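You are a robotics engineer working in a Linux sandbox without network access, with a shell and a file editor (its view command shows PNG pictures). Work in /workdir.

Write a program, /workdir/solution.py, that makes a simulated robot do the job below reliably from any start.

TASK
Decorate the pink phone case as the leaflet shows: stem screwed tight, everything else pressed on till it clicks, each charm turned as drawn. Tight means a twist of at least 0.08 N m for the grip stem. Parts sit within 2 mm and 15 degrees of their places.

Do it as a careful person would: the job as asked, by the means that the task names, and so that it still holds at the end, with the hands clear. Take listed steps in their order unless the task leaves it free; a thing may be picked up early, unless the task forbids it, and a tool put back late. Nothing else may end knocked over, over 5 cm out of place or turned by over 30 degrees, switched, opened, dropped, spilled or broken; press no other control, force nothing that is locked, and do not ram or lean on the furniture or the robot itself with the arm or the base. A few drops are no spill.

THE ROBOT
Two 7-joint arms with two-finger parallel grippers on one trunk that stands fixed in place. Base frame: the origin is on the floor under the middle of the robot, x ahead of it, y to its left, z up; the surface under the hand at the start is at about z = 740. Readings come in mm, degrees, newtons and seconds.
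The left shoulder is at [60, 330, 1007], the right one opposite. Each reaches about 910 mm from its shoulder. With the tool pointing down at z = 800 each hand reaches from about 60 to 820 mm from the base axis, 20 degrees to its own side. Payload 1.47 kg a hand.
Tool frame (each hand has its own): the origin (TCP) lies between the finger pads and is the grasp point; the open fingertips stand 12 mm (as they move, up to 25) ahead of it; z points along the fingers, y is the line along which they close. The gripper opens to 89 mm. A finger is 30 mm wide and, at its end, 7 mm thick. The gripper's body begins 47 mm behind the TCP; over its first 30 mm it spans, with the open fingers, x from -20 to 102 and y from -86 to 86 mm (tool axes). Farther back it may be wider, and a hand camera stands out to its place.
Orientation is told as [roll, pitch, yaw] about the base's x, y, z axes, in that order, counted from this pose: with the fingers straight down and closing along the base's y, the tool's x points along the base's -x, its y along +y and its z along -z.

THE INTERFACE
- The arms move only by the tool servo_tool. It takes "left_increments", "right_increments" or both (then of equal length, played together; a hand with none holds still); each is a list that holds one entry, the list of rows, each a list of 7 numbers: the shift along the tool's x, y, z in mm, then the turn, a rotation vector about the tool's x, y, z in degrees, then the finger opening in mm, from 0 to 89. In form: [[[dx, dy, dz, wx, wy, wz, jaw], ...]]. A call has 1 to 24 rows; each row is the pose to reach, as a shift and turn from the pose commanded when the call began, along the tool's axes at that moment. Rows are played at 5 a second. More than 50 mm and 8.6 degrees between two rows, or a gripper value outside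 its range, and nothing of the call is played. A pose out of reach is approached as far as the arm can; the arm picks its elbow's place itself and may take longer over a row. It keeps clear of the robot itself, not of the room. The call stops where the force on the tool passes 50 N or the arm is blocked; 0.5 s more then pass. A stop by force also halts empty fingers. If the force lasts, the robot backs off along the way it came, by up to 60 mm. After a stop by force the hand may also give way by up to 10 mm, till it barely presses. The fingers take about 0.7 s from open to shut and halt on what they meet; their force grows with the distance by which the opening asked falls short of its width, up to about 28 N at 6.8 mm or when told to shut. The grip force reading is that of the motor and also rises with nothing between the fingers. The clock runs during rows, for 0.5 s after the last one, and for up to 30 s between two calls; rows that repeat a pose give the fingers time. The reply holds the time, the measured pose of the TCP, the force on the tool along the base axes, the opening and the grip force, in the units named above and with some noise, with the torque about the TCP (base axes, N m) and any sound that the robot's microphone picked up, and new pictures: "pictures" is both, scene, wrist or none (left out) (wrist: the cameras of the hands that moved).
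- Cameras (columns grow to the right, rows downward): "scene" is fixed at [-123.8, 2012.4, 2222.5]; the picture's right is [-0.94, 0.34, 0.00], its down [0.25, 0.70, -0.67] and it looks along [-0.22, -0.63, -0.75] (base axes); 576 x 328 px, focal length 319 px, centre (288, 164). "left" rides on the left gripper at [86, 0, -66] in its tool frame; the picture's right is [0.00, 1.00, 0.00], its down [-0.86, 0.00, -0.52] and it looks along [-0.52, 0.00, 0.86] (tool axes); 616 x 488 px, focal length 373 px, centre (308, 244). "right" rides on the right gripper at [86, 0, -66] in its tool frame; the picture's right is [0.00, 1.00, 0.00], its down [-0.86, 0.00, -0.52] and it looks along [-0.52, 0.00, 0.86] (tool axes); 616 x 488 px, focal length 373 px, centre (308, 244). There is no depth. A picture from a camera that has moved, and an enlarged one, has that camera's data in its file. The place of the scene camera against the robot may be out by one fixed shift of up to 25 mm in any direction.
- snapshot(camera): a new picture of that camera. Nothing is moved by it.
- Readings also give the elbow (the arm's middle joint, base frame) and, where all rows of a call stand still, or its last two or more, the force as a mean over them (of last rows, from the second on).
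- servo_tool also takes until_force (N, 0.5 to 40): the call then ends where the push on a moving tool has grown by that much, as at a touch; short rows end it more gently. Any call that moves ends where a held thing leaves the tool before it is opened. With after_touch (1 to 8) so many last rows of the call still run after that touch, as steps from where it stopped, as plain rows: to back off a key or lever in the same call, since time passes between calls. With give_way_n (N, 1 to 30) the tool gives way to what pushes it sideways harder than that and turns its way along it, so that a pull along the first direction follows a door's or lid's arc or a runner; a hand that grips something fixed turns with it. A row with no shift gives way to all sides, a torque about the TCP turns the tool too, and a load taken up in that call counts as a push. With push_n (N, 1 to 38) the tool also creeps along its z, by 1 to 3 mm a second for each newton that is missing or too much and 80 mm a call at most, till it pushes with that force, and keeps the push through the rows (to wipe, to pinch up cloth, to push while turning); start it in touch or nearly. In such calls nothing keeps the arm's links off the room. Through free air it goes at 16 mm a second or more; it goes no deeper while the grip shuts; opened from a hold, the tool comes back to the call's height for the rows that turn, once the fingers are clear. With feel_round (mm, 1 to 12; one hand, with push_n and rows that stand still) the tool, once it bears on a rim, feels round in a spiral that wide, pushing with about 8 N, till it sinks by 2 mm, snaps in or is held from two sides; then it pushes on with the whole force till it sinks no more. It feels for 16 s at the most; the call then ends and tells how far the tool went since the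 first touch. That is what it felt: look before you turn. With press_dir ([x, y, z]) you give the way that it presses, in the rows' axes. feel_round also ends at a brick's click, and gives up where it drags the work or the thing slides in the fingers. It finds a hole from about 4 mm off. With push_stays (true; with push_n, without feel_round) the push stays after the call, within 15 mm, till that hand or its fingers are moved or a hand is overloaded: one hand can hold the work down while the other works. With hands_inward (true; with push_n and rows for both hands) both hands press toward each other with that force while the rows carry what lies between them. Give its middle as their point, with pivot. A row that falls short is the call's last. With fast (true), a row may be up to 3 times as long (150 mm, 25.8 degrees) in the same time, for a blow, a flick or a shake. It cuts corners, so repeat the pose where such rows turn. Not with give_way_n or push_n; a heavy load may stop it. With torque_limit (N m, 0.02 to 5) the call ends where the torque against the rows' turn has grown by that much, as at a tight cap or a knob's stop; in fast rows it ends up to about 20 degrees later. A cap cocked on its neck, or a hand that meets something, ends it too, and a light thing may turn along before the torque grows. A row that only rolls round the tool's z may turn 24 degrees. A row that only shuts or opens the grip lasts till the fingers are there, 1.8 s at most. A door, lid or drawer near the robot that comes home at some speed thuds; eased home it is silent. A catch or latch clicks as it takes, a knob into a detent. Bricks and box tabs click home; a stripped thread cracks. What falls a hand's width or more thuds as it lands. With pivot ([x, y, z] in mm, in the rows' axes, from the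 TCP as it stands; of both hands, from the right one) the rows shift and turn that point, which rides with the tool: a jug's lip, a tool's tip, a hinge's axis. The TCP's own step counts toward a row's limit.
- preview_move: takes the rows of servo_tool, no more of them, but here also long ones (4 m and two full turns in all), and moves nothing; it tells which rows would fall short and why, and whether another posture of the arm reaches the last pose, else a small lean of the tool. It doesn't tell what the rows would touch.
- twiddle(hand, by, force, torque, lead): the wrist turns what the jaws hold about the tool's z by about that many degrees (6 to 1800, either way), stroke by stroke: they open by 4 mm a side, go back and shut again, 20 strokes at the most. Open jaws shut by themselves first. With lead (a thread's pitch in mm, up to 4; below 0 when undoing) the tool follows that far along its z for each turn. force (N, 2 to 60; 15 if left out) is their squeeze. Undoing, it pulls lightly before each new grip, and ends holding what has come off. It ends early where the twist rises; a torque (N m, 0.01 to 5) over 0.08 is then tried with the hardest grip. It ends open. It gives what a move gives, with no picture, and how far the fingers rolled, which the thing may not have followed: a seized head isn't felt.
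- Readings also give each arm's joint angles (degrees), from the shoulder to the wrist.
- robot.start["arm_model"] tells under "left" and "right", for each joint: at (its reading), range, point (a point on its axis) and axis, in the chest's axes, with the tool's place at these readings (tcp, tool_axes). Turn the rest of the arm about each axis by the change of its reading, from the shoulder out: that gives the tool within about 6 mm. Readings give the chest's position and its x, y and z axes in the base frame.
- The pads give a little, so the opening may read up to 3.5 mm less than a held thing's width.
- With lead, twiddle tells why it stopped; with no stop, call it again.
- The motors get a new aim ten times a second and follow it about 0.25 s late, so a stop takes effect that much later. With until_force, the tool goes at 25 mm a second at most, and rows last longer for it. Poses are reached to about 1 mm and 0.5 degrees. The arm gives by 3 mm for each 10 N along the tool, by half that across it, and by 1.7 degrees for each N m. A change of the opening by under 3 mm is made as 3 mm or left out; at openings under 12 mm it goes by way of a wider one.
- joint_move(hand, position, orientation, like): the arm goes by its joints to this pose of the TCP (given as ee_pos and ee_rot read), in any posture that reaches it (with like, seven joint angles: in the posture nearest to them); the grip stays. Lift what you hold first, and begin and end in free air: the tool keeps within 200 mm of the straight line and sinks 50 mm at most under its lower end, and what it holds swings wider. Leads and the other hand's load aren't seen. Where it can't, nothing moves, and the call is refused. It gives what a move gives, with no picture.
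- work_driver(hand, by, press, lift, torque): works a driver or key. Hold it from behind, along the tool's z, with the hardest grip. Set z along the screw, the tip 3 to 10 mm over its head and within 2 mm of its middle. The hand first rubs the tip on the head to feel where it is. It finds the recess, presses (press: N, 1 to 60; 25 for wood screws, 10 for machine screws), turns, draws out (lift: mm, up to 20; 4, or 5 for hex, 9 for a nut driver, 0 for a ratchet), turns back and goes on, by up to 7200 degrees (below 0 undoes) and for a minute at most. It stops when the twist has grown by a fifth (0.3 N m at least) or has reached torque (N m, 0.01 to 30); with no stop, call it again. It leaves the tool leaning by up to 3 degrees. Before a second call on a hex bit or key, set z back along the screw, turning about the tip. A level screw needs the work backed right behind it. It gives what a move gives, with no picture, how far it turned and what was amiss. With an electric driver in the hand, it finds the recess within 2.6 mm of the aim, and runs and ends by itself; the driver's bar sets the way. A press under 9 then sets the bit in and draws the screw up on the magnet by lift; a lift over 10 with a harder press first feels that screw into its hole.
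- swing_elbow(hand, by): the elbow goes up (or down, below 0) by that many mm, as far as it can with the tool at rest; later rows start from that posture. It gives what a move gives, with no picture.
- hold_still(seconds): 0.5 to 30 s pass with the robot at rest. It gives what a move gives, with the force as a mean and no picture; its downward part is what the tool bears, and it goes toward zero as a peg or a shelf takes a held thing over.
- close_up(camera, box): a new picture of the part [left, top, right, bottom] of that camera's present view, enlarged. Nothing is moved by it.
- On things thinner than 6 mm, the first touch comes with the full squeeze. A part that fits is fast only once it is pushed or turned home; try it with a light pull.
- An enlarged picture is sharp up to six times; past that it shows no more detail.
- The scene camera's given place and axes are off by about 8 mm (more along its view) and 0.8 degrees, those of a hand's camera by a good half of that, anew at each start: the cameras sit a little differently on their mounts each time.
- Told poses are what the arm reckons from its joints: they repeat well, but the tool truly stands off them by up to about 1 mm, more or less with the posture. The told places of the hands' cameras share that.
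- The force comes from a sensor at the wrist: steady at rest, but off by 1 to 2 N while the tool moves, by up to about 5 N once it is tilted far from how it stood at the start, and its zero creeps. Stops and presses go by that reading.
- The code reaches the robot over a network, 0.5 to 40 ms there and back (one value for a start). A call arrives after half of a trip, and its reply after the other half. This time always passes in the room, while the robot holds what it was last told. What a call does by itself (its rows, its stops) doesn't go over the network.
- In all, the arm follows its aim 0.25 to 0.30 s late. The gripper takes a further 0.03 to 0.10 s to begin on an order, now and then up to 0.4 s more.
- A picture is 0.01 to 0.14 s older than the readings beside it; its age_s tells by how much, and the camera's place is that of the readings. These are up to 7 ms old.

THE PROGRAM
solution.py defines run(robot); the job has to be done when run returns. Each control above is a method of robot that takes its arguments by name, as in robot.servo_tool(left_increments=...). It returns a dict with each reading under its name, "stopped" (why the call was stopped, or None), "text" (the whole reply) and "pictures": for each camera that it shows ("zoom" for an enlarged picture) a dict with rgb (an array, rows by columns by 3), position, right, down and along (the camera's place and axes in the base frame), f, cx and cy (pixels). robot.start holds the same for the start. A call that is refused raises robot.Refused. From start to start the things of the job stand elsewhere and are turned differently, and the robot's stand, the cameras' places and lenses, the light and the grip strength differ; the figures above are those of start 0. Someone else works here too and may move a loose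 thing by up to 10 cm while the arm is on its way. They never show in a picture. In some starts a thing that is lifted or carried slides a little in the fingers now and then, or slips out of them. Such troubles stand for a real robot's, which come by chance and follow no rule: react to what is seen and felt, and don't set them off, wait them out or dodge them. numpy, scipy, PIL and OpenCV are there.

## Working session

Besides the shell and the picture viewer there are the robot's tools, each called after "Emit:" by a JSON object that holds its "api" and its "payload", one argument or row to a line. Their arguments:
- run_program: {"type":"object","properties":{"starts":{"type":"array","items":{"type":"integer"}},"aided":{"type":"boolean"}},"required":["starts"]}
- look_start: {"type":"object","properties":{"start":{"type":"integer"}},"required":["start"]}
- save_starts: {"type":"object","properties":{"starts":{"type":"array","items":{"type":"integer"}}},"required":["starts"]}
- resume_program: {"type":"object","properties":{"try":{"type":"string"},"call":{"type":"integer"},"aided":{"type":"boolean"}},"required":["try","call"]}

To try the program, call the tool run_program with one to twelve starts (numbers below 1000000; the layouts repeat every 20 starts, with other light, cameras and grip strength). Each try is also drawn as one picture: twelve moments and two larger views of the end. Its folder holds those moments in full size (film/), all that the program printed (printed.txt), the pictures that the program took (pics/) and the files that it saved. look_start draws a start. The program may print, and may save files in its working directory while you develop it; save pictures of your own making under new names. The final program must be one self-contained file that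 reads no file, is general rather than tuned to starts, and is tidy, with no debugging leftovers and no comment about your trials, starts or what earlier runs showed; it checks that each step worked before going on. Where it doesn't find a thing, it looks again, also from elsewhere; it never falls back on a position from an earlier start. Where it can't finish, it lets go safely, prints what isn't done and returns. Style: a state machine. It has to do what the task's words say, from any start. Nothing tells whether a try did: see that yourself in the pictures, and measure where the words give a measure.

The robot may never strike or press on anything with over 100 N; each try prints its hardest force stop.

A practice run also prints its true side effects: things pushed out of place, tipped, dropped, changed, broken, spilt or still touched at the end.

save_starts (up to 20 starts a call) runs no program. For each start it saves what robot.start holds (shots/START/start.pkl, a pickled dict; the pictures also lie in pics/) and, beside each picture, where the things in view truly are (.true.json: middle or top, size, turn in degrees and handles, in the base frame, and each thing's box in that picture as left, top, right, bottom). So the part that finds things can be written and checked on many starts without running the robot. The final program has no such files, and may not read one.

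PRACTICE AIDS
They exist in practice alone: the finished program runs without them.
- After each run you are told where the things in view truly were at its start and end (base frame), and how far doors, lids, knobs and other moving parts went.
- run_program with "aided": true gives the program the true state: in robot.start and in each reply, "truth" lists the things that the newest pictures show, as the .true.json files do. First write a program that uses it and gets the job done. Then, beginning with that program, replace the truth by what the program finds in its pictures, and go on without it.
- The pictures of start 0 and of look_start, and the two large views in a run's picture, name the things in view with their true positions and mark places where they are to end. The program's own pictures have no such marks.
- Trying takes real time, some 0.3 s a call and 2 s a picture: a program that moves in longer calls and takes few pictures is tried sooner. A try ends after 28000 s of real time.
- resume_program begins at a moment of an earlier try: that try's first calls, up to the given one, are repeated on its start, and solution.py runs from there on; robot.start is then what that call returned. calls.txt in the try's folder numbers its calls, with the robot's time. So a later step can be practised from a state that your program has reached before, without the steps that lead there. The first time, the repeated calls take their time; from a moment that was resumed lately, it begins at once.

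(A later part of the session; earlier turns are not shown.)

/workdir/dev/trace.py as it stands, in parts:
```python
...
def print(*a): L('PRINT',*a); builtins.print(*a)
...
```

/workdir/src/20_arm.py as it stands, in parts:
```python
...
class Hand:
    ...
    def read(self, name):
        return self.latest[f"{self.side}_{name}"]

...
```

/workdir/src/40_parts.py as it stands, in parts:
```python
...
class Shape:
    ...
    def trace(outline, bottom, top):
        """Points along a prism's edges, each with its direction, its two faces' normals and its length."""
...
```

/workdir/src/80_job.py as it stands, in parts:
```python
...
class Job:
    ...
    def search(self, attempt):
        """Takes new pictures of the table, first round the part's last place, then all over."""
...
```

Emit:
{"api": "run_program", "payload": {
  "starts": [100,101,102,103,104,105,106,107,108,109],
  "aided": true
}}

```text
start 100: the program ran to its end; ended at 686 s after 439 calls; force stops 0; side effects: none; picture: runs/045_start100/film.png
truly, at the start (base frame, mm): star charm middle [499.0, 120.0, 754.0], turned -70.0 degrees; round charm middle [548.0, 120.0, 754.0], turned -90.0 degrees; triangle charm middle [525.0, -231.0, 754.0], turned -115.0 degrees; square charm middle [448.0, 120.0, 754.0], turned -60.0 degrees; heart charm middle [460.0, -225.0, 758.0], turned -121.0 degrees; diamond charm middle [548.0, -180.0, 754.0], turned -120.0 degrees; hexagon charm middle [553.0, 157.0, 758.0], turned -30.0 degrees; camera guard middle [676.0, 164.0, 744.0], turned -61.0 degrees; grip stem middle [448.0, -180.0, 759.0], turned -90.0 degrees; grip disc middle [419.0, -109.0, 745.0], turned -169.0 degrees; oval charm middle [473.0, 170.0, 754.0], turned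 -65.0 degrees; charm case middle [488.0, -30.0, 762.0], turned -90.0 degrees; pentagon charm middle [499.0, -180.0, 754.0], turned -65.0 degrees; leaflet middle [793.0, -119.0, 873.0], turned -100.0 degrees
truly, at the end (base frame, mm): round charm middle [521.0, -51.0, 771.0], turned -106.0 degrees; triangle charm middle [457.0, -6.0, 771.0], turned -90.0 degrees; square charm middle [454.0, -56.0, 771.0], turned -89.0 degrees; heart charm middle [436.0, -31.0, 771.0], turned -90.0 degrees; hexagon charm middle [418.0, -56.0, 771.0], turned -30.0 degrees; camera guard middle [534.0, -11.0, 770.0], turned -90.0 degrees; grip stem middle [483.0, -31.0, 776.0], turned 105.0 degrees; grip disc middle [483.0, -31.0, 787.0], turned -166.0 degrees; pocket power bank middle [623.0, 495.0, 771.0], turned -90.0 degrees; pocket power bank middle [623.0, 550.0, 771.0], turned -90.0 degrees; pocket power bank middle [623.0, 605.0, 771.0], turned -90.0 degrees
guard: the fingers did not close on it as planned
triangle: stopped in row 14 (right hand): the held thing left the tool; the commanded pose is now the measured one
The case is decorated.

start 101: the program ran to its end; ended at 672 s after 411 calls; force stops 0; side effects: none; picture: runs/045_start101/film.png
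truly, at the start (base frame, mm): star charm middle [549.0, 220.0, 754.0], turned -70.0 degrees; round charm middle [609.0, 277.0, 758.0], turned 142.0 degrees; triangle charm middle [575.0, -131.0, 754.0], turned -115.0 degrees; square charm middle [498.0, 220.0, 754.0], turned -60.0 degrees; heart charm middle [523.0, -130.0, 754.0], turned -50.0 degrees; diamond charm middle [612.0, -124.0, 758.0], turned 3.0 degrees; hexagon charm middle [573.0, 270.0, 754.0], turned -75.0 degrees; camera guard middle [436.0, -44.0, 744.0], turned 133.0 degrees; grip stem middle [498.0, -80.0, 759.0], turned -90.0 degrees; grip disc middle [566.0, -199.0, 745.0], turned -154.0 degrees; oval charm middle [523.0, 270.0, 754.0], turned -65.0 degrees; charm case middle [538.0, 70.0, 762.0], turned -90.0 degrees; pentagon charm middle [549.0, -80.0, 754.0], turned -65.0 degrees
truly, at the end (base frame, mm): round charm middle [571.0, 49.0, 771.0], turned 118.0 degrees; triangle charm middle [507.0, 95.0, 771.0], turned -90.0 degrees; square charm middle [504.0, 45.0, 771.0], turned -90.0 degrees; heart charm middle [486.0, 70.0, 771.0], turned -89.0 degrees; diamond charm middle [468.0, 95.0, 771.0], turned 89.0 degrees; hexagon charm middle [468.0, 45.0, 771.0], turned -90.0 degrees; camera guard middle [584.0, 89.0, 770.0], turned 90.0 degrees; grip stem middle [533.0, 70.0, 776.0], turned 108.0 degrees; grip disc middle [533.0, 70.0, 787.0], turned -129.0 degrees
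guard: it is no longer where it was
The case is decorated.

start 102: the program ran to its end; ended at 662 s after 410 calls; force stops 0; side effects: none; picture: runs/045_start102/film.png
truly, at the start (base frame, mm): star charm middle [499.0, 220.0, 754.0], turned -70.0 degrees; round charm middle [547.0, 280.0, 758.0], turned 122.0 degrees; triangle charm middle [525.0, -131.0, 754.0], turned -115.0 degrees; square charm middle [448.0, 220.0, 754.0], turned -60.0 degrees; heart charm middle [473.0, -132.0, 757.0], turned 25.0 degrees; diamond charm middle [548.0, -80.0, 754.0], turned -120.0 degrees; hexagon charm middle [509.0, 256.0, 758.0], turned 88.0 degrees; camera guard middle [360.0, -24.0, 744.0], turned 128.0 degrees; grip stem middle [448.0, -80.0, 759.0], turned -90.0 degrees; grip disc middle [322.0, 81.0, 745.0], turned 176.0 degrees; oval charm middle [473.0, 270.0, 754.0], turned -65.0 degrees; charm case middle [488.0, 70.0, 762.0], turned -90.0 degrees; pentagon charm middle [499.0, -80.0, 754.0], turned -65.0 degrees; leaflet middle [749.0, -31.0, 873.0], turned -104.0 degrees
truly, at the end (base frame, mm): star charm middle [554.0, 48.0, 771.0], turned -90.0 degrees; round charm middle [521.0, 49.0, 771.0], turned 132.0 degrees; triangle charm middle [457.0, 95.0, 771.0], turned -91.0 degrees; square charm middle [454.0, 45.0, 771.0], turned -90.0 degrees; heart charm middle [436.0, 70.0, 771.0], turned -90.0 degrees; diamond charm middle [418.0, 95.0, 771.0], turned -90.0 degrees; hexagon charm middle [418.0, 45.0, 771.0], turned -30.0 degrees; camera guard middle [534.0, 89.0, 770.0], turned 90.0 degrees; grip stem middle [483.0, 70.0, 776.0], turned 106.0 degrees; grip disc middle [483.0, 70.0, 787.0], turned 167.0 degrees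; purple lead middle [388.0, 565.0, 742.0]; pocket power bank middle [623.0, 595.0, 771.0], turned -90.0 degrees; charm case middle [487.0, 70.0, 762.0], turned -90.0 degrees
disc: it is no longer where it was
The case is decorated.

start 103: the program ran to its end; ended at 643 s after 415 calls; force stops 0; side effects: none; picture: runs/045_start103/film.png
truly, at the start (base frame, mm): star charm middle [449.0, 270.0, 754.0], turned -70.0 degrees; round charm middle [498.0, 270.0, 754.0], turned -90.0 degrees; triangle charm middle [495.0, -72.0, 758.0], turned 120.0 degrees; square charm middle [407.0, 274.0, 758.0], turned -105.0 degrees; heart charm middle [423.0, -80.0, 754.0], turned -50.0 degrees; diamond charm middle [498.0, -30.0, 754.0], turned -120.0 degrees; hexagon charm middle [473.0, 320.0, 754.0], turned -75.0 degrees; camera guard middle [271.0, -56.0, 744.0], turned 11.0 degrees; grip stem middle [398.0, -30.0, 759.0], turned -90.0 degrees; grip disc middle [269.0, 124.0, 745.0], turned 12.0 degrees; pentagon charm middle [449.0, -30.0, 754.0], turned -65.0 degrees; oval charm middle [423.0, 320.0, 754.0], turned -65.0 degrees; charm case middle [438.0, 120.0, 762.0], turned -90.0 degrees; small purple plug middle [457.0, 591.0, 744.0], turned -90.0 degrees; leaflet middle [700.0, 157.0, 873.0], turned -72.0 degrees; purple lead middle [338.0, 615.0, 742.0]
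truly, at the end (base frame, mm): star charm middle [504.0, 98.0, 771.0], turned -162.0 degrees; round charm middle [471.0, 99.0, 771.0], turned -113.0 degrees; triangle charm middle [403.0, 148.0, 771.0], turned 30.0 degrees; square charm middle [404.0, 95.0, 771.0], turned -90.0 degrees; heart charm middle [386.0, 120.0, 771.0], turned -90.0 degrees; diamond charm middle [368.0, 145.0, 771.0], turned -92.0 degrees; hexagon charm middle [368.0, 95.0, 771.0], turned -150.0 degrees; camera guard middle [484.0, 139.0, 770.0], turned 90.0 degrees; grip stem middle [433.0, 120.0, 776.0], turned 118.0 degrees; grip disc middle [433.0, 120.0, 787.0], turned 27.0 degrees; oval charm middle [423.0, 320.0, 754.0], turned -65.0 degrees; charm case middle [437.0, 120.0, 762.0], turned -90.0 degrees
guard: stopped in row 18 (left hand): the held thing left the tool; the commanded pose is now the measured one
The case is decorated.

start 104: the program ran to its end; ended at 607 s after 383 calls; force stops 0; side effects: none; picture: runs/045_start104/film.png
truly, at the start (base frame, mm): star charm middle [639.0, 265.0, 758.0], turned -80.0 degrees; round charm middle [698.0, 270.0, 754.0], turned -90.0 degrees; triangle charm middle [675.0, -81.0, 754.0], turned -115.0 degrees; square charm middle [598.0, 270.0, 754.0], turned -60.0 degrees; heart charm middle [623.0, -80.0, 754.0], turned -50.0 degrees; diamond charm middle [698.0, -30.0, 754.0], turned -120.0 degrees; hexagon charm middle [673.0, 320.0, 754.0], turned -75.0 degrees; camera guard middle [594.0, 409.0, 744.0], turned -2.0 degrees; grip stem middle [598.0, -30.0, 759.0], turned -90.0 degrees; grip disc middle [475.0, -169.0, 745.0], turned 162.0 degrees; oval charm middle [623.0, 320.0, 754.0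], turned -65.0 degrees; pentagon charm middle [649.0, -30.0, 754.0], turned -65.0 degrees; charm case middle [638.0, 120.0, 762.0], turned -90.0 degrees
truly, at the end (base frame, mm): star charm middle [704.0, 98.0, 771.0], turned -162.0 degrees; round charm middle [671.0, 99.0, 771.0], turned -108.0 degrees; triangle charm middle [607.0, 145.0, 771.0], turned -90.0 degrees; square charm middle [604.0, 95.0, 771.0], turned -90.0 degrees; heart charm middle [586.0, 120.0, 771.0], turned -90.0 degrees; diamond charm middle [568.0, 145.0, 771.0], turned -91.0 degrees; hexagon charm middle [568.0, 95.0, 771.0], turned -90.0 degrees; camera guard middle [684.0, 139.0, 770.0], turned -90.0 degrees; grip stem middle [633.0, 120.0, 776.0], turned 104.0 degrees; grip disc middle [633.0, 120.0, 787.0], turned -170.0 degrees; oval charm middle [623.0, 320.0, 754.0], turned -65.0 degrees; purple lead middle [538.0, 615.0, 742.0]
The case is decorated.

start 105: the program ran to its end; ended at 595 s after 381 calls; force stops 0; side effects: none; picture: runs/045_start105/film.png
truly, at the start (base frame, mm): star charm middle [499.0, 220.0, 754.0], turned -70.0 degrees; round charm middle [537.0, 221.0, 758.0], turned 44.0 degrees; triangle charm middle [525.0, -131.0, 754.0], turned -115.0 degrees; square charm middle [457.0, 237.0, 758.0], turned 69.0 degrees; heart charm middle [470.0, -119.0, 758.0], turned -76.0 degrees; diamond charm middle [548.0, -80.0, 754.0], turned -120.0 degrees; hexagon charm middle [532.0, 259.0, 758.0], turned 5.0 degrees; camera guard middle [629.0, 263.0, 744.0], turned 121.0 degrees; grip stem middle [448.0, -80.0, 759.0], turned -90.0 degrees; grip disc middle [462.0, -13.0, 745.0], turned 1.0 degrees; oval charm middle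 [473.0, 270.0, 754.0], turned -65.0 degrees; charm case middle [488.0, 70.0, 762.0], turned -90.0 degrees; pentagon charm middle [499.0, -80.0, 754.0], turned -65.0 degrees
truly, at the end (base frame, mm): star charm middle [555.0, 49.0, 771.0], turned -90.0 degrees; round charm middle [522.0, 49.0, 771.0], turned 34.0 degrees; triangle charm middle [457.0, 95.0, 771.0], turned -90.0 degrees; square charm middle [455.0, 45.0, 771.0], turned 90.0 degrees; heart charm middle [436.0, 70.0, 771.0], turned -90.0 degrees; diamond charm middle [419.0, 95.0, 771.0], turned -91.0 degrees; hexagon charm middle [419.0, 45.0, 771.0], turned -30.0 degrees; camera guard middle [535.0, 89.0, 770.0], turned 90.0 degrees; grip stem middle [484.0, 70.0, 776.0], turned 107.0 degrees; grip disc middle [484.0, 70.0, 787.0], turned 11.0 degrees; oval charm middle [473.0, 270.0, 754.0], turned -65.0 degrees; pocket power bank middle [623.0, 595.0, 771.0], turned -90.0 degrees; charm case middle [488.0, 70.0, 762.0], turned -90.0 degrees
The case is decorated.

start 106: the program ran to its end; ended at 617 s after 382 calls; force stops 0; side effects: none; picture: runs/045_start106/film.png
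truly, at the start (base frame, mm): star charm middle [599.0, 170.0, 754.0], turned -70.0 degrees; round charm middle [648.0, 170.0, 754.0], turned -90.0 degrees; triangle charm middle [659.0, -172.0, 758.0], turned 107.0 degrees; square charm middle [563.0, 172.0, 758.0], turned 175.0 degrees; heart charm middle [573.0, -180.0, 754.0], turned -50.0 degrees; diamond charm middle [648.0, -130.0, 754.0], turned -120.0 degrees; hexagon charm middle [623.0, 220.0, 754.0], turned -75.0 degrees; camera guard middle [394.0, -12.0, 744.0], turned -10.0 degrees; grip stem middle [548.0, -130.0, 759.0], turned -90.0 degrees; grip disc middle [632.0, -61.0, 745.0], turned -88.0 degrees; oval charm middle [573.0, 220.0, 754.0], turned -65.0 degrees; pentagon charm middle [599.0, -130.0, 754.0], turned -65.0 degrees; charm case middle [588.0, 20.0, 762.0], turned -90.0 degrees
truly, at the end (base frame, mm): star charm middle [654.0, -3.0, 771.0], turned -162.0 degrees; round charm middle [621.0, -2.0, 771.0], turned -107.0 degrees; triangle charm middle [553.0, 47.0, 771.0], turned 30.0 degrees; square charm middle [554.0, -6.0, 771.0], turned 180.0 degrees; heart charm middle [536.0, 19.0, 771.0], turned -91.0 degrees; diamond charm middle [518.0, 44.0, 771.0], turned -91.0 degrees; hexagon charm middle [518.0, -6.0, 771.0], turned -91.0 degrees; camera guard middle [634.0, 38.0, 770.0], turned 90.0 degrees; grip stem middle [583.0, 19.0, 776.0], turned 103.0 degrees; grip disc middle [583.0, 19.0, 787.0], turned -75.0 degrees
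The case is decorated.

start 107: the program ran to its end; ended at 573 s after 372 calls; force stops 0; side effects: none; picture: runs/045_start107/film.png
truly, at the start (base frame, mm): star charm middle [505.0, 232.0, 758.0], turned 107.0 degrees; round charm middle [548.0, 220.0, 754.0], turned -90.0 degrees; triangle charm middle [509.0, -125.0, 758.0], turned 12.0 degrees; square charm middle [448.0, 220.0, 754.0], turned -60.0 degrees; heart charm middle [473.0, -130.0, 754.0], turned -50.0 degrees; diamond charm middle [548.0, -80.0, 754.0], turned -120.0 degrees; hexagon charm middle [523.0, 270.0, 754.0], turned -75.0 degrees; camera guard middle [338.0, 57.0, 744.0], turned -76.0 degrees; grip stem middle [448.0, -80.0, 759.0], turned -90.0 degrees; grip disc middle [341.0, -66.0, 745.0], turned -142.0 degrees; charm case middle [488.0, 70.0, 762.0], turned -90.0 degrees; pentagon charm middle [499.0, -80.0, 754.0], turned -65.0 degrees; oval charm middle [473.0, 270.0, 754.0], turned -65.0 degrees; leaflet middle [720.0, 152.0, 873.0], turned -95.0 degrees
truly, at the end (base frame, mm): star charm middle [552.0, 50.0, 771.0], turned 54.0 degrees; round charm middle [521.0, 49.0, 771.0], turned -136.0 degrees; triangle charm middle [453.0, 97.0, 771.0], turned 29.0 degrees; square charm middle [454.0, 45.0, 771.0], turned -91.0 degrees; heart charm middle [436.0, 70.0, 771.0], turned -90.0 degrees; diamond charm middle [418.0, 95.0, 771.0], turned -91.0 degrees; hexagon charm middle [418.0, 45.0, 771.0], turned -90.0 degrees; camera guard middle [534.0, 89.0, 770.0], turned -90.0 degrees; grip stem middle [483.0, 70.0, 776.0], turned 108.0 degrees; grip disc middle [483.0, 70.0, 787.0], turned -120.0 degrees; purple lead middle [388.0, 565.0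, 742.0]; pocket power bank middle [623.0, 595.0, 771.0], turned -90.0 degrees; charm case middle [487.0, 70.0, 762.0], turned -90.0 degrees
The case is decorated.

start 108: the program ran to its end; ended at 603 s after 389 calls; force stops 0; side effects: none; picture: runs/045_start108/film.png
truly, at the start (base frame, mm): star charm middle [492.0, 178.0, 758.0], turned 19.0 degrees; round charm middle [557.0, 208.0, 758.0], turned 164.0 degrees; triangle charm middle [550.0, -172.0, 758.0], turned -30.0 degrees; square charm middle [448.0, 170.0, 754.0], turned -60.0 degrees; heart charm middle [473.0, -180.0, 754.0], turned -50.0 degrees; diamond charm middle [548.0, -130.0, 754.0], turned -120.0 degrees; hexagon charm middle [523.0, 220.0, 754.0], turned -75.0 degrees; camera guard middle [612.0, 120.0, 744.0], turned 138.0 degrees; grip stem middle [451.0, -117.0, 763.0], turned 0.0 degrees; grip disc middle [636.0, -135.0, 745.0], turned -26.0 degrees; oval charm middle [473.0, 220.0, 754.0], turned -65.0 degrees; charm case middle [488.0, 20.0, 762.0], turned -90.0 degrees; pentagon charm middle [499.0, -130.0, 754.0], turned -65.0 degrees; leaflet middle [795.0, -3.0, 873.0], turned -86.0 degrees
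truly, at the end (base frame, mm): star charm middle [553.0, 0.0, 771.0], turned 55.0 degrees; round charm middle [521.0, -1.0, 771.0], turned 108.0 degrees; triangle charm middle [457.0, 45.0, 771.0], turned -90.0 degrees; square charm middle [454.0, -5.0, 771.0], turned -89.0 degrees; heart charm middle [436.0, 20.0, 771.0], turned -90.0 degrees; hexagon charm middle [418.0, -5.0, 771.0], turned -90.0 degrees; camera guard middle [534.0, 39.0, 770.0], turned -90.0 degrees; grip stem middle [483.0, 20.0, 776.0], turned -165.0 degrees; grip disc middle [483.0, 20.0, 787.0], turned -7.0 degrees; pocket power bank middle [623.0, 545.0, 771.0], turned -90.0 degrees; pentagon charm middle [499.0, -130.0, 754.0], turned -65.0 degrees; pocket power bank middle [623.0, 600.0, 771.0], turned -90.0 degrees
The case is decorated.

start 109: the program ran to its end; ended at 609 s after 371 calls; force stops 0; side effects: none; picture: runs/045_start109/film.png
truly, at the start (base frame, mm): star charm middle [599.0, 120.0, 754.0], turned -70.0 degrees; round charm middle [648.0, 120.0, 754.0], turned -90.0 degrees; triangle charm middle [624.0, -220.0, 758.0], turned -13.0 degrees; square charm middle [537.0, 182.0, 758.0], turned -149.0 degrees; heart charm middle [573.0, -230.0, 754.0], turned -50.0 degrees; diamond charm middle [648.0, -180.0, 754.0], turned -120.0 degrees; hexagon charm middle [651.0, 160.0, 758.0], turned -18.0 degrees; camera guard middle [538.0, 271.0, 744.0], turned -126.0 degrees; grip stem middle [548.0, -180.0, 759.0], turned -90.0 degrees; grip disc middle [646.0, -316.0, 745.0], turned -9.0 degrees; oval charm middle [573.0, 170.0, 754.0], turned -65.0 degrees; charm case middle [588.0, -30.0, 762.0], turned -90.0 degrees; pentagon charm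 middle [599.0, -180.0, 754.0], turned -65.0 degrees
truly, at the end (base frame, mm): star charm middle [654.0, -51.0, 771.0], turned -91.0 degrees; round charm middle [621.0, -51.0, 771.0], turned -106.0 degrees; triangle charm middle [553.0, -3.0, 771.0], turned 30.0 degrees; square charm middle [554.0, -55.0, 771.0], turned -90.0 degrees; heart charm middle [536.0, -30.0, 771.0], turned -90.0 degrees; diamond charm middle [518.0, -5.0, 771.0], turned -91.0 degrees; hexagon charm middle [518.0, -55.0, 771.0], turned -30.0 degrees; camera guard middle [634.0, -11.0, 770.0], turned -90.0 degrees; grip stem middle [583.0, -30.0, 776.0], turned 104.0 degrees; grip disc middle [583.0, -30.0, 787.0], turned 22.0 degrees; purple lead middle [488.0, 465.0, 742.0]; pentagon charm middle [599.0, -180.0, 754.0], turned -65.0 degrees
The case is decorated.
```

```bash
cd /workdir; python dev/sum.py 045 | grep -E '####|!!|\*\*|[A-Z]{4}' ; grep -h PRINT runs/045*/trace.txt | sort | uniq | head -30
```

```text
##### 045_start100
169.0 guard: T0 l(gaug,0,0,-0) !!the fingers did not close on it as planned RECOVER
405.6 triangle: T1 r(gaug,-90,0,-0) !!stopped in row 14 (right hand): the held thing left the tool; the commanded pose is now the measured one RECOVER
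431.4 triangle: T90 r(set_,-30,91,-12) SET_DOWN
466.6 triangle: T42 l(set_,178,42,-13) SET_DOWN
641.7 disc: T0 r(gaug,0,0,0) =>z787 y-166 T0 FINISH !!The case is decorated.
##### 045_start101
179.4 guard: T0 l(gaug,0,0,-0) !!it is no longer where it was RECOVER
609.8 disc: T0 r(gaug,0,0,0) =>z787 y-129 T0 FINISH !!The case is decorated.
##### 045_start102
579.9 disc: T0 l(gaug,0,0,0) !!it is no longer where it was RECOVER
601.7 disc: T0 l(gaug,0,0,0) =>z787 y167 T0 FINISH !!The case is decorated.
##### 045_start103
159.6 guard: T0 l(gaug,0,0,-0) !!stopped in row 18 (left hand): the held thing left the tool; the commanded pose is now the measured one RECOVER
284.3 star: T0 l(gaug,-90,0,0) =>z772 y-162 T0 TAMP =>z771 y-162 T0
589.9 disc: T0 l(gaug,0,0,0) =>z787 y27 T0 FINISH !!The case is decorated.
##### 045_start104
546.8 disc: T0 l(gaug,0,0,0) =>z787 y-170 T0 FINISH !!The case is decorated.
##### 045_start105
541.6 disc: T0 l(gaug,0,0,0) =>z787 y11 T0 FINISH !!The case is decorated.
##### 045_start106
551.4 disc: T0 r(gaug,0,0,0) =>z788 y-76 T0 TAMP =>z787 y-75 T0 FINISH !!The case is decorated.
##### 045_start107
522.8 disc: T0 l(gaug,0,0,0) =>z787 y-120 T0 FINISH !!The case is decorated.
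##### 045_start108
552.4 disc: T0 r(gaug,0,0,0) =>z787 y-7 T0 FINISH !!The case is decorated.
##### 045_start109
558.6 disc: T0 r(gaug,0,0,0) =>z787 y22 T0 FINISH !!The case is decorated.
 188.6 PRINT guard: the fingers did not close on it as planned
 195.5 PRINT guard: stopped in row 18 (left hand): the held thing left the tool; the commanded pose is now the measured one
 198.6 PRINT guard: it is no longer where it was
 426.0 PRINT triangle: stopped in row 14 (right hand): the held thing left the tool; the commanded pose is now the measured one
 573.4 PRINT The case is decorated.
 595.5 PRINT The case is decorated.
 596.0 PRINT disc: it is no longer where it was
 602.7 PRINT The case is decorated.
 606.9 PRINT The case is decorated.
 608.6 PRINT The case is decorated.
 617.4 PRINT The case is decorated.
 642.6 PRINT The case is decorated.
 662.3 PRINT The case is decorated.
 671.6 PRINT The case is decorated.
 686.2 PRINT The case is decorated.
```

```bash
cd /workdir; grep -n -B25 -A12 'did not close' runs/045_start100/trace.txt | cut -c1-220
```

```text
77- 162.6 == release stem
78- 163.9    #77 r [484.4 -30.7 800.3] w128 E62 F [-0.3  0.3  0. ] gap 43.6
79- 165.7    #78 r [484.5 -30.8 811.7] w128 E59 F [-0.2  0.2 -0.2] gap 43.6
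80- 167.5    #79 r [484.7 -31.3 840.4] w128 E54 F [-0.4  0.1 -0.2] gap 43.6
81- 167.5 == check stem
82- 169.0    #80 r [484.7 -31.2 840.4] w128 E54 F [-0.3  0.1  0. ] gap 88.8
83- 169.0  case [489.75 -30.3  769.56] moved [-0.1   0.02  0.  ] yaw -89.58
84- 169.0  fit check [484.18 -29.99 769.57] tilt 1.2 yaw -84.6 score 61 out 0.86 amiss 0.00 err [ 0.3 -0.1  0.6] T0
85- 169.0  TRUTH {'name': 'grip stem', 'centre': [484.0, -30.0, 776.0], 'size': [26.0, 26.0, 22.0], 'yaw': 106.0, 'tilt': 0, 'foot_top_z': [766.0, 787.0]} seat [484.75 -30.34 769.56]
86- 169.0 == find guard
87- 172.7    #83 r [ 339.7 -400.4 1020.2] w128 E-171 F [-0.4  0.3 -0.1] gap 88.8
88- 174.4    #84 r [ 340.1 -399.7 1019.8] w128 E1 F [-0.3  0.1  0. ] gap 88.8
89- 177.6    #85 l [618.7 207.4 837.8] w211 E23 F [-0.2  0.2  0.1] gap 88.8
90- 179.4    #87 l [647.9  94.8 837.8] w221 E27 F [-0.4  0.2 -0.1] gap 88.8
91- 179.4  fit inspect [675.84 163.56 741.93] tilt 0.3 yaw 119.3 score 465 out 0.90 amiss 0.02 err [-0.2 -0.4 -1.6] T0
92- 179.4 == decide guard
93- 179.4  plan left (gaug,0,0,-0) w 31.0 pick [562. 224.   1.] put [511. 216.   1.] cpu 0.1
94- 179.4 == pick guard
95- 182.3    #89 l [675.8 164.  801.8] w225 E21 F [-0.1  0.2 -0.1] gap 38.4
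96- 182.3  fit see_source [677.07 164.07 744.53] tilt 1.0 yaw -60.8 score 83 out 0.63 amiss 0.03 err [1.1 0.1 1. ] T0
97- 184.4    #91 l [677.8 164.1 770.9] w225 E21 F [-0.3  0.1  0.1] gap 38.4
98- 185.3    #92 l [677.8 164.1 771.2] w225 E21 F [0.1 0.2 0.1] gap 38.4
99- 186.2    #93 l [677.8 164.1 771.1] w225 E21 F [0.  0.2 0.1] gap 38.4
100- 187.1    #94 l [677.3 164.6 771.1] w224 E21 F [-0.2  0.1  0. ] gap 38.4
101- 188.6    #95 l [677.7 164.7 772.7] w224 E21 F [0.1 0.5 3. ] gap 0.0
102: 188.6 PRINT guard: the fingers did not close on it as planned
103- 188.6 == recover guard
104- 189.4    #96 l [677.7 164.7 772.7] w224 E21 F [0.3 0.1 1. ] gap 0.0
105- 195.3    #97 l [677.6 164.7 772.7] w224 E21 F [0.  0.2 0.4] gap 0.0
106- 196.0    #98 l [677.7 164.6 778.9] w224 E21 F [-0.2  0.1  0. ] gap 4.0 stopped in row 3 (left hand): the held thing left the tool; the commanded pose is now the measured one
107- 196.0 == find guard
108- 197.6    #99 l [616.5 207.8 833. ] w211 E22 F [0.  0.4 0.2] gap 88.8
109- 199.4    #101 l [645.8  94.3 832.5] w221 E25 F [0.  0.1 0.1] gap 88.8
110- 199.4  fit inspect [675.9  163.94 742.3 ] tilt 0.2 yaw 119.0 score 458 out 0.91 amiss 0.02 err [-0.1 -0.1 -1.2] T0
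111- 199.4 == decide guard
112- 199.4  plan left (gaug,0,0,-0) w 31.0 pick [562. 224.   1.] put [511. 216.   1.] cpu 0.1
113- 199.4 == pick guard
114- 202.9    #103 l [676.3 164.1 800.8] w224 E19 F [-0.1  0.1  0. ] gap 38.8
```

```bash
cd /workdir; grep -n -B22 -A30 'PRINT guard' runs/045_start103/trace.txt | cut -c1-220; grep -n -B12 -A3 'PRINT triangle' runs/045_start100/trace.txt | cut -c1-220
```

```text
86- 168.6    #83 r [212.6 -98.  832.8] w96 E41 F [ 0.2  0.5 -0.1] gap 88.8 right hand out of reach, approached as far as the arm can: row 1
87- 170.3    #84 r [247.8  14.8 834.2] w92 E5 F [ 0.4  0.3 -0.1] gap 88.8
88- 170.3  fit inspect [270.45 -56.09 742.7 ] tilt 0.4 yaw 11.1 score 271 out 0.89 amiss 0.02 err [-0.6 -0.1 -0.8] T0
89- 170.3 == decide guard
90- 170.3  plan left (gaug,0,0,-0) w 31.0 pick [364. 163.   0.] put [392. 205.   1.] cpu 0.1
91- 170.3 == pick guard
92- 174.7    #86 r [ 339.9 -401.1 1018.8] w100 E-57 F [0.2 0.4 0. ] gap 88.8
93- 175.7    #87 r [ 339.8 -400.9 1018.7] w100 E-57 F [ 0.2  0.2 -0.1] gap 88.8
94- 176.7    #88 r [ 340.4 -399.7 1019.8] w100 E-56 F [ 0.2  0.4 -0.2] gap 88.8
95- 177.8    #89 r [ 339.8 -400.  1019.5] w100 E1 F [ 0.2  0.3 -0.1] gap 88.8
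96- 181.7    #90 l [269.4 -55.5 799.2] w163 E63 F [0.  0.1 0. ] gap 39.2
97- 182.7    #91 l [270.6 -56.4 800.1] w163 E63 F [ 0.1  0.3 -0.2] gap 39.2
98- 182.7  fit see_source [271.75 -56.7  744.48] tilt 0.9 yaw -168.8 score 192 out 0.83 amiss 0.03 err [ 0.7 -0.7  1. ] T0
99- 184.7    #93 l [271.2 -56.4 769.9] w163 E77 F [0.  0.2 0.1] gap 39.2
100- 185.7    #94 l [271.2 -56.4 770.1] w163 E76 F [0.1 0.2 0.1] gap 39.2
101- 186.7    #95 l [271.2 -56.4 770. ] w163 E76 F [0.1 0.1 0.1] gap 39.2
102- 187.6    #96 l [272.2 -56.5 771. ] w162 E76 F [ 0.1  0.  -0.1] gap 39.2
103- 189.0    #97 l [272.2 -56.5 771. ] w162 E76 F [0.  0.1 0. ] gap 31.3
104- 189.0 == carry guard
105- 190.3    #98 l [272.  -56.6 782.4] w162 E72 F [ 0.1  0.2 -0.2] gap 31.3
106- 191.4    #99 l [272.  -56.6 782.5] w162 E53 F [-0.1  0.  -0.2] gap 31.3 left hand out of reach, approached as far as the arm can: row 1
107- 195.5    #100 l [419.7  79.2 824.6] w190 E17 F [0. 0. 0.] gap 0.0 stopped in row 18 (left hand): the held thing left the tool; the commanded pose is now the measured one
108: 195.5 PRINT guard: stopped in row 18 (left hand): the held thing left the tool; the commanded pose is now the measured one
109- 195.5 == recover guard
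110- 196.3    #101 l [419.6  79.1 824.5] w190 E18 F [-0.2  0.1 -0.1] gap 0.0
111- 197.6    #102 l [419.5  79.1 824.5] w190 E18 F [-0.2  0.1 -0.2] gap 4.1
112- 199.2    #103 l [419.8  79.  836.8] w190 E14 F [ 0.1  0.1 -0.2] gap 4.1
113- 201.1    #104 l [419.6  79.3 864.6] w191 E6 F [-0.1  0.  -0.3] gap 4.1
114- 201.1 == find guard
115- 202.7    #105 l [405.6 150.2 845.5] w183 E-14 F [-0.2  0.1  0. ] gap 88.8
116- 204.5    #107 l [356.4  42.7 845.9] w202 E-9 F [-0.2  0.1 -0.4] gap 88.8
117- 204.5  fit inspect [395.76  25.91 742.63] tilt 1.2 yaw 122.5 score 308 out 0.78 amiss 0.02 err [ 0.8 -0.1 -0.9] T0
118- 204.5 == decide guard
119- 204.5  plan left (gaug,0,0,4) w 31.0 pick [376. 255.   1.] put [388. 205.   1.] cpu 0.1
120- 204.5 == pick guard
121- 208.8    #109 l [392.1  24.  800.7] w255 E30 F [-0.2  0.   0. ] gap 38.9
122- 208.8  fit see_source [396.29  26.34 744.48] tilt 0.7 yaw -57.8 score -162 out 0.82 amiss 0.03 err [1.3 0.3 1. ] T0
123- 210.9    #111 l [392.4  24.2 770.3] w255 E38 F [0.1 0.1 0. ] gap 38.9
124- 211.8    #112 l [393.5  24.4 770.6] w255 E38 F [ 0.3  0.  -0.1] gap 38.9
125- 212.8    #113 l [393.4  24.4 770.6] w255 E38 F [ 0.3  0.1 -0.1] gap 38.9
126- 213.7    #114 l [393.4  24.4 770.6] w255 E38 F [ 0.2  0.  -0.1] gap 38.9
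127- 215.1    #115 l [393.2  24.4 771.6] w255 E38 F [-0.6 -0.1  1.9] gap 30.8
128- 215.1 == carry guard
129- 216.4    #116 l [393.1  24.5 782.7] w255 E35 F [ 0.1  0.1 -0.4] gap 30.8
130- 220.8    #117 l [481.7 139.7 843.6] w205 E19 F [-0.3  0.1 -0.3] gap 30.8
131- 220.8 == gauge guard
132- 220.8  case [439.05 120.18 769.54] moved [-0.34  0.06  0.  ] yaw -89.38
133- 220.8  fit see_hold [485.65 140.07 816.45] tilt 0.4 yaw -89.0 score 76 out 0.77 amiss 0.01 err [0.6 0.1 0.9] T0
134- 220.8  held [ 3.96 -0.26 27.15] moved [ 0.31 -0.19  0.04] turn [-0.  0.  0.]
135- 223.3    #120 l [481.2 144.9 807.6] w205 E25 F [ 0.1  0.1 -0.2] gap 30.8
136- 225.5    #121 l [481.3 144.7 800.2] w204 E27 F [0.3 0.2 0.1] gap 30.8 stopped in row 9 (left hand): UF
137- 225.5  > touch  [0.  4.9 3.5] 
138- 226.7    #122 l [481.6 145.2 810.9] w204 E25 F [ 0.   0.1 -0.4] gap 30.8
338- 415.1    #255 r [ 559.4 -289.3  840.4] w245 E-5 F [-0.7  0.2  0.2] gap 88.4
339- 415.1  fit inspect [ 524.43 -231.    752.43] tilt 1.9 yaw 5.2 score 111 out 0.96 amiss 0.00 err [ 1.9 -1.1  0.4] T0
340- 415.1 == decide triangle
341- 415.1  plan right (gaug,-90,0,-0) w 16.4 pick [400. 173.   1.] put [437. 170.   1.] cpu 0.1
342- 415.1 == pick triangle
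343- 418.3    #257 r [ 524.2 -227.6  810. ] w173 E-0 F [-0.5  0.   0.1] gap 24.4
344- 418.3  fit see_source [ 523.97 -230.92  752.43] tilt 0.1 yaw 4.8 score 56 out 0.98 amiss 0.00 err [ 1.4 -1.1  0.4] T0
345- 420.3    #259 r [ 524.  -228.2  780.5] w173 E0 F [-0.4  0.1  0.1] gap 24.4
346- 421.6    #260 r [ 524.  -228.2  780.5] w173 E1 F [-0.3  0.1  0.1] gap 15.9
347- 421.6 == carry triangle
348- 422.9    #261 r [ 523.7 -228.3  792.7] w173 E-0 F [-0.4  0.1  0. ] gap 15.9
349- 426.0    #262 r [ 487.1 -111.6  822.6] w171 E-7 F [-0.3  0.   0.2] gap 0.0 stopped in row 14 (right hand): the held thing left the tool; the commanded pose is now the measured one
350: 426.0 PRINT triangle: stopped in row 14 (right hand): the held thing left the tool; the commanded pose is now the measured one
351- 426.0 == recover triangle
352- 426.8    #263 r [ 487.3 -111.7  822.6] w171 E-7 F [-0.4 -0.1  0.1] gap 0.0
353- 428.1    #264 r [ 487.2 -111.8  822.6] w171 E-7 F [-0.4 -0.1  0.2] gap 4.0
```

```bash
cd /workdir; ls runs | sed 's/_start.*//' | uniq -c | tr '\n' ' '; echo; grep -H 'PRINT' runs/0{2[3-9],3,4}*/trace.txt | grep -v -E 'DROPPED|decorated|Not done' | sed -E 's/.*PRINT //; s/row [0-9]+ \([a-z]+ hand\)/row/' | cut -c1-70 | sort | uniq -c | sort -rn | head -50
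```

```text
      1 002       1 003       4 004       1 005       1 006       1 007       2 008       1 009       1 010       1 011       1 012       1 013       8 014       6 015       2 016       1 017       6 018       1 019       4 020       1 021       4 022       8 023       6 024       1 025       2 026       2 027       2 028       1 029       2 030       4 031       2 032       8 033      10 034       4 035       3 036       3 037       3 038       4 039       1 040       1 041       3 042       3 043       3 044      10 045 
     28 stem: it is no longer where it was
     25 stem: it is nowhere to be seen
     21 x: NOLAY
     20 round: there is no way to take it
     20 guard: the fingers did not close on it as planned
     18 x: LAY
     10 hexagon: there is no way to take it
     10 heart: there is no way to take it
      9 triangle: the fingers did not close on it as planned
      8 guard: stopped in row: the held thing left the tool; the commanded pos
      8 diamond: it is not in its seat
      7 round: there is no free way
      7 guard: it is no longer where it was
      6 triangle: there is no way to take it
      4 stem: stopped in row: the held thing left the tool; the commanded pose
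      4 round: the arm fell short
      3 triangle: stopped in row: the force on the tool changed by as much as 
      3 triangle: it is nowhere to be seen
      3 triangle: it has slid too far in the fingers
      3 stem: the hand fell short of its goal
      3 stem: it is not in the fingers as it should be
      3 star: stopped in row: the held thing left the tool; the commanded pose
      3 square: the hand fell short of its goal
      3 round: the hand fell short of its goal
      3 round: stopped in row: the held thing left the tool; the commanded pos
      3 hexagon: the hand fell short of its goal
      3 heart: it has slid too far in the fingers
      3 disc: the hand fell short of its goal
      3 case: the arm fell short
      2 parking: the arm fell short
      2 hexagon: stopped in row: the held thing left the tool; the commanded p
      1 triangle: stopped in row: the held thing left the tool; the commanded 
      1 triangle: it is no longer where it was
      1 star: there is no free way
      1 star: it slipped out of the fingers
      1 star: it is not in the fingers as it should be
      1 round: it is no longer where it was
      1 heart: stopped in row: the held thing left the tool; the commanded pos
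      1 guard: the fingers met something on the way
      1 guard: it slipped out of the fingers
      1 disc: it is no longer where it was
      1 diamond: the hand fell short of its goal
      1 diamond: it would not click home
```

```bash
cd /workdir; cat > tmp/gz.py <<'E'
import glob,re,numpy as np
for f in sorted(glob.glob('runs/0[2-4]*/trace.txt')):
    if f<'runs/026': continue
    ls=open(f).read().split('\n'); 
    for i,l in enumerate(ls):
        if 'fit see_source' in l and any('== pick guard' in x for x in ls[max(0,i-9):i]) and 'T0' in l:
            z=float(re.search(r'\[(.*?)\]',l)[1].split()[2]); zs=[]; res=''
            for m in ls[i+1:i+9]:
                if '#' in m: zs.append((float(re.search(r'\[(.*?)\]',m)[1].split()[2]),float(re.search(r'gap (\S+)',m)[1])))
                else: res=m[7:50]; break
            nxt=[m for m in ls[i+1:i+70] if 'PRINT' in m or '== tamp' in m or '== find' in m][:1]
            print(f[5:18],z,zs[-2:],res,'|',nxt[0][7:70] if nxt else '')
E
python tmp/gz.py
```

```text
034_start62/t 742.94 [(769.0, 39.2), (769.2, 31.2)] == carry guard | == find round
034_start64/t 741.86 [(768.5, 38.3), (768.3, 31.1)] == carry guard | == find round
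034_start65/t 742.95 [(768.9, 39.1), (768.8, 30.7)] == carry guard | == find round
034_start66/t 742.97 [(769.6, 38.3), (769.6, 30.7)] == carry guard | == find round
034_start67/t 742.5 [(768.3, 38.9), (769.5, 30.8)] == carry guard | == find round
034_start68/t 743.01 [(769.6, 39.2), (769.6, 30.8)] == carry guard | == find round
034_start70/t 742.77 [(769.4, 39.3), (769.3, 30.8)] == carry guard | PRINT guard: stopped in row 18 (left hand): the held thing left
034_start72/t 742.89 [(769.2, 38.9), (769.4, 31.2)] == carry guard | == find round
034_start76/t 742.82 [(769.5, 38.8), (769.6, 30.8)] == carry guard | == find round
034_start79/t 742.87 [(769.2, 39.2), (769.3, 31.1)] == carry guard | == find round
035_start63/t 742.3 [(766.5, 72.8), (766.6, 68.0)] PRINT guard: the fingers did not close on i | PRINT guard: the fingers did not close on it as planned
035_start63/t 742.24 [(769.7, 39.1), (769.8, 31.2)] == carry guard | == find guard
035_start63/t 742.22 [(769.2, 38.8), (769.2, 30.8)] == carry guard | PRINT guard: stopped in row 8 (right hand): the held thing left
035_start63/t 742.27 [(762.5, 72.0), (762.7, 68.4)] PRINT guard: the fingers did not close on i | PRINT guard: the fingers did not close on it as planned
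035_start63/t 741.97 [(768.1, 38.8), (768.1, 31.2)] == carry guard | PRINT Not done: round, star, heart, square, triangle, hexagon, 
035_start64/t 742.64 [(762.7, 72.0), (762.8, 67.7)] PRINT guard: the fingers did not close on i | PRINT guard: the fingers did not close on it as planned
035_start64/t 742.58 [(762.3, 72.7), (762.4, 68.0)] PRINT guard: the fingers did not close on i | PRINT guard: the fingers did not close on it as planned
035_start64/t 742.61 [(762.4, 72.7), (762.5, 67.7)] PRINT guard: the fingers did not close on i | PRINT guard: the fingers did not close on it as planned
035_start64/t 742.46 [(768.9, 38.9), (768.9, 31.1)] == carry guard | PRINT Not done: round, star, heart, square, triangle, hexagon, 
035_start70/t 743.01 [(770.8, 39.3), (770.9, 31.3)] == carry guard | == find guard
035_start70/t 742.07 [(770.1, 39.3), (770.2, 31.3)] == carry guard | == find guard
035_start70/t 742.25 [(762.4, 72.8), (762.0, 67.7)] PRINT guard: the fingers did not close on i | PRINT guard: the fingers did not close on it as planned
035_start70/t 742.46 [(762.5, 72.4), (762.6, 67.7)] PRINT guard: the fingers did not close on i | PRINT guard: the fingers did not close on it as planned
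035_start70/t 742.48 [(768.3, 39.3), (768.0, 30.8)] == carry guard | PRINT Not done: round, star, heart, square, triangle, hexagon, 
035_start72/t 743.77 [] PRINT guard: it is no longer where it was | PRINT guard: it is no longer where it was
035_start72/t 742.75 [(764.8, 72.0), (765.0, 67.6)] PRINT guard: the fingers did not close on i | PRINT guard: the fingers did not close on it as planned
035_start72/t 742.73 [(764.6, 72.0), (764.7, 67.2)] PRINT guard: the fingers did not close on i | PRINT guard: the fingers did not close on it as planned
035_start72/t 742.58 [(769.0, 39.1), (769.1, 30.8)] == carry guard | PRINT Not done: round, star, heart, square, triangle, hexagon, 
036_start64/t 741.97 [(768.3, 38.3), (768.4, 30.8)] == carry guard | PRINT Not done: round, star, heart, square, triangle, hexagon, 
036_start70/t 742.76 [(768.9, 39.3), (768.9, 30.8)] == carry guard | PRINT Not done: round, star, heart, square, triangle, hexagon, 
036_start72/t 742.54 [(769.2, 38.9), (769.2, 31.2)] == carry guard | PRINT Not done: round, star, heart, square, triangle, hexagon, 
037_start64/t 742.13 [(768.2, 38.3), (768.2, 30.8)] == carry guard | == find guard
037_start70/t 743.12 [(769.4, 39.3), (769.3, 30.8)] == carry guard | == find guard
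037_start72/t 742.89 [(769.3, 38.9), (769.5, 31.2)] == carry guard | PRINT guard: stopped in row 5 (left hand): the held thing left 
037_start72/t 742.45 [(768.6, 39.1), (768.6, 30.8)] == carry guard | == find guard
038_start64/t 741.69 [(768.2, 38.3), (768.2, 31.1)] == carry guard | == find guard
038_start70/t 742.92 [(769.1, 39.3), (769.3, 30.8)] == carry guard | PRINT guard: stopped in row 13 (left hand): the held thing left
038_start72/t 742.5 [(769.1, 38.9), (769.1, 31.2)] == carry guard | == find guard
039_start80/t 744.33 [(828.8, 47.3), (829.1, 0.0)] PRINT guard: DROPPED v81 | PRINT guard: DROPPED v81
039_start80/t 744.34 [(770.7, 38.4), (770.6, 30.7)] == carry guard | == find round
039_start85/t 743.29 [(835.6, 46.9), (835.6, 0.0)] PRINT guard: DROPPED v129 | PRINT guard: DROPPED v129
039_start85/t 743.33 [] PRINT guard: it is no longer where it was | PRINT guard: it is no longer where it was
039_start85/t 743.29 [(769.4, 38.3), (769.4, 30.7)] == carry guard | == find round
039_start96/t 744.2 [(843.3, 47.2), (843.2, 0.0)] PRINT guard: DROPPED v73 | PRINT guard: DROPPED v73
039_start96/t 744.22 [(764.9, 68.6), (764.7, 61.2)] == carry guard | == find guard
039_start96/t 744.22 [(770.1, 38.6), (770.2, 31.2)] == carry guard | == find round
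039_start99/t 743.5 [(835.7, 46.8), (835.4, 0.0)] PRINT guard: DROPPED v78 | PRINT guard: DROPPED v78
039_start99/t 743.5 [(769.6, 39.1), (769.6, 30.8)] == carry guard | == find round
042_start85/t 743.96 [(770.6, 38.9), (770.8, 30.7)] == carry guard | == find round
042_start96/t 744.05 [] PRINT guard: it is no longer where it was | PRINT guard: it is no longer where it was
042_start96/t 744.02 [(770.5, 38.6), (770.5, 30.8)] == carry guard | == find round
042_start99/t 743.58 [(770.2, 38.9), (770.2, 30.8)] == carry guard | == find round
044_start96/t 743.83 [(769.9, 39.4), (769.7, 30.8)] == carry guard | == find round
045_start100/ 744.53 [(771.1, 38.4), (772.7, 0.0)] PRINT guard: the fingers did not close on i | PRINT guard: the fingers did not close on it as planned
045_start100/ 744.52 [(771.0, 38.8), (770.8, 30.8)] == carry guard | == find round
045_start101/ 743.7 [] PRINT guard: it is no longer where it was | PRINT guard: it is no longer where it was
045_start101/ 743.66 [(770.0, 39.2), (770.0, 30.8)] == carry guard | == find round
045_start102/ 744.0 [(770.2, 38.2), (770.3, 30.8)] == carry guard | == find round
045_start103/ 744.48 [(771.0, 39.2), (771.0, 31.3)] == carry guard | PRINT guard: stopped in row 18 (left hand): the held thing left
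045_start103/ 744.48 [(770.6, 38.9), (771.6, 30.8)] == carry guard | == find round
045_start104/ 743.64 [(769.6, 38.4), (769.5, 30.9)] == carry guard | == find round
045_start105/ 743.79 [(769.9, 39.2), (769.9, 30.8)] == carry guard | == find round
045_start106/ 744.34 [(770.7, 39.2), (770.9, 30.8)] == carry guard | == find round
045_start107/ 744.48 [(770.7, 39.3), (770.7, 31.2)] == carry guard | == find round
045_start108/ 744.08 [(770.8, 39.2), (770.2, 30.8)] == carry guard | == find round
045_start109/ 743.73 [(769.9, 39.1), (770.4, 31.3)] == carry guard | == find round
```

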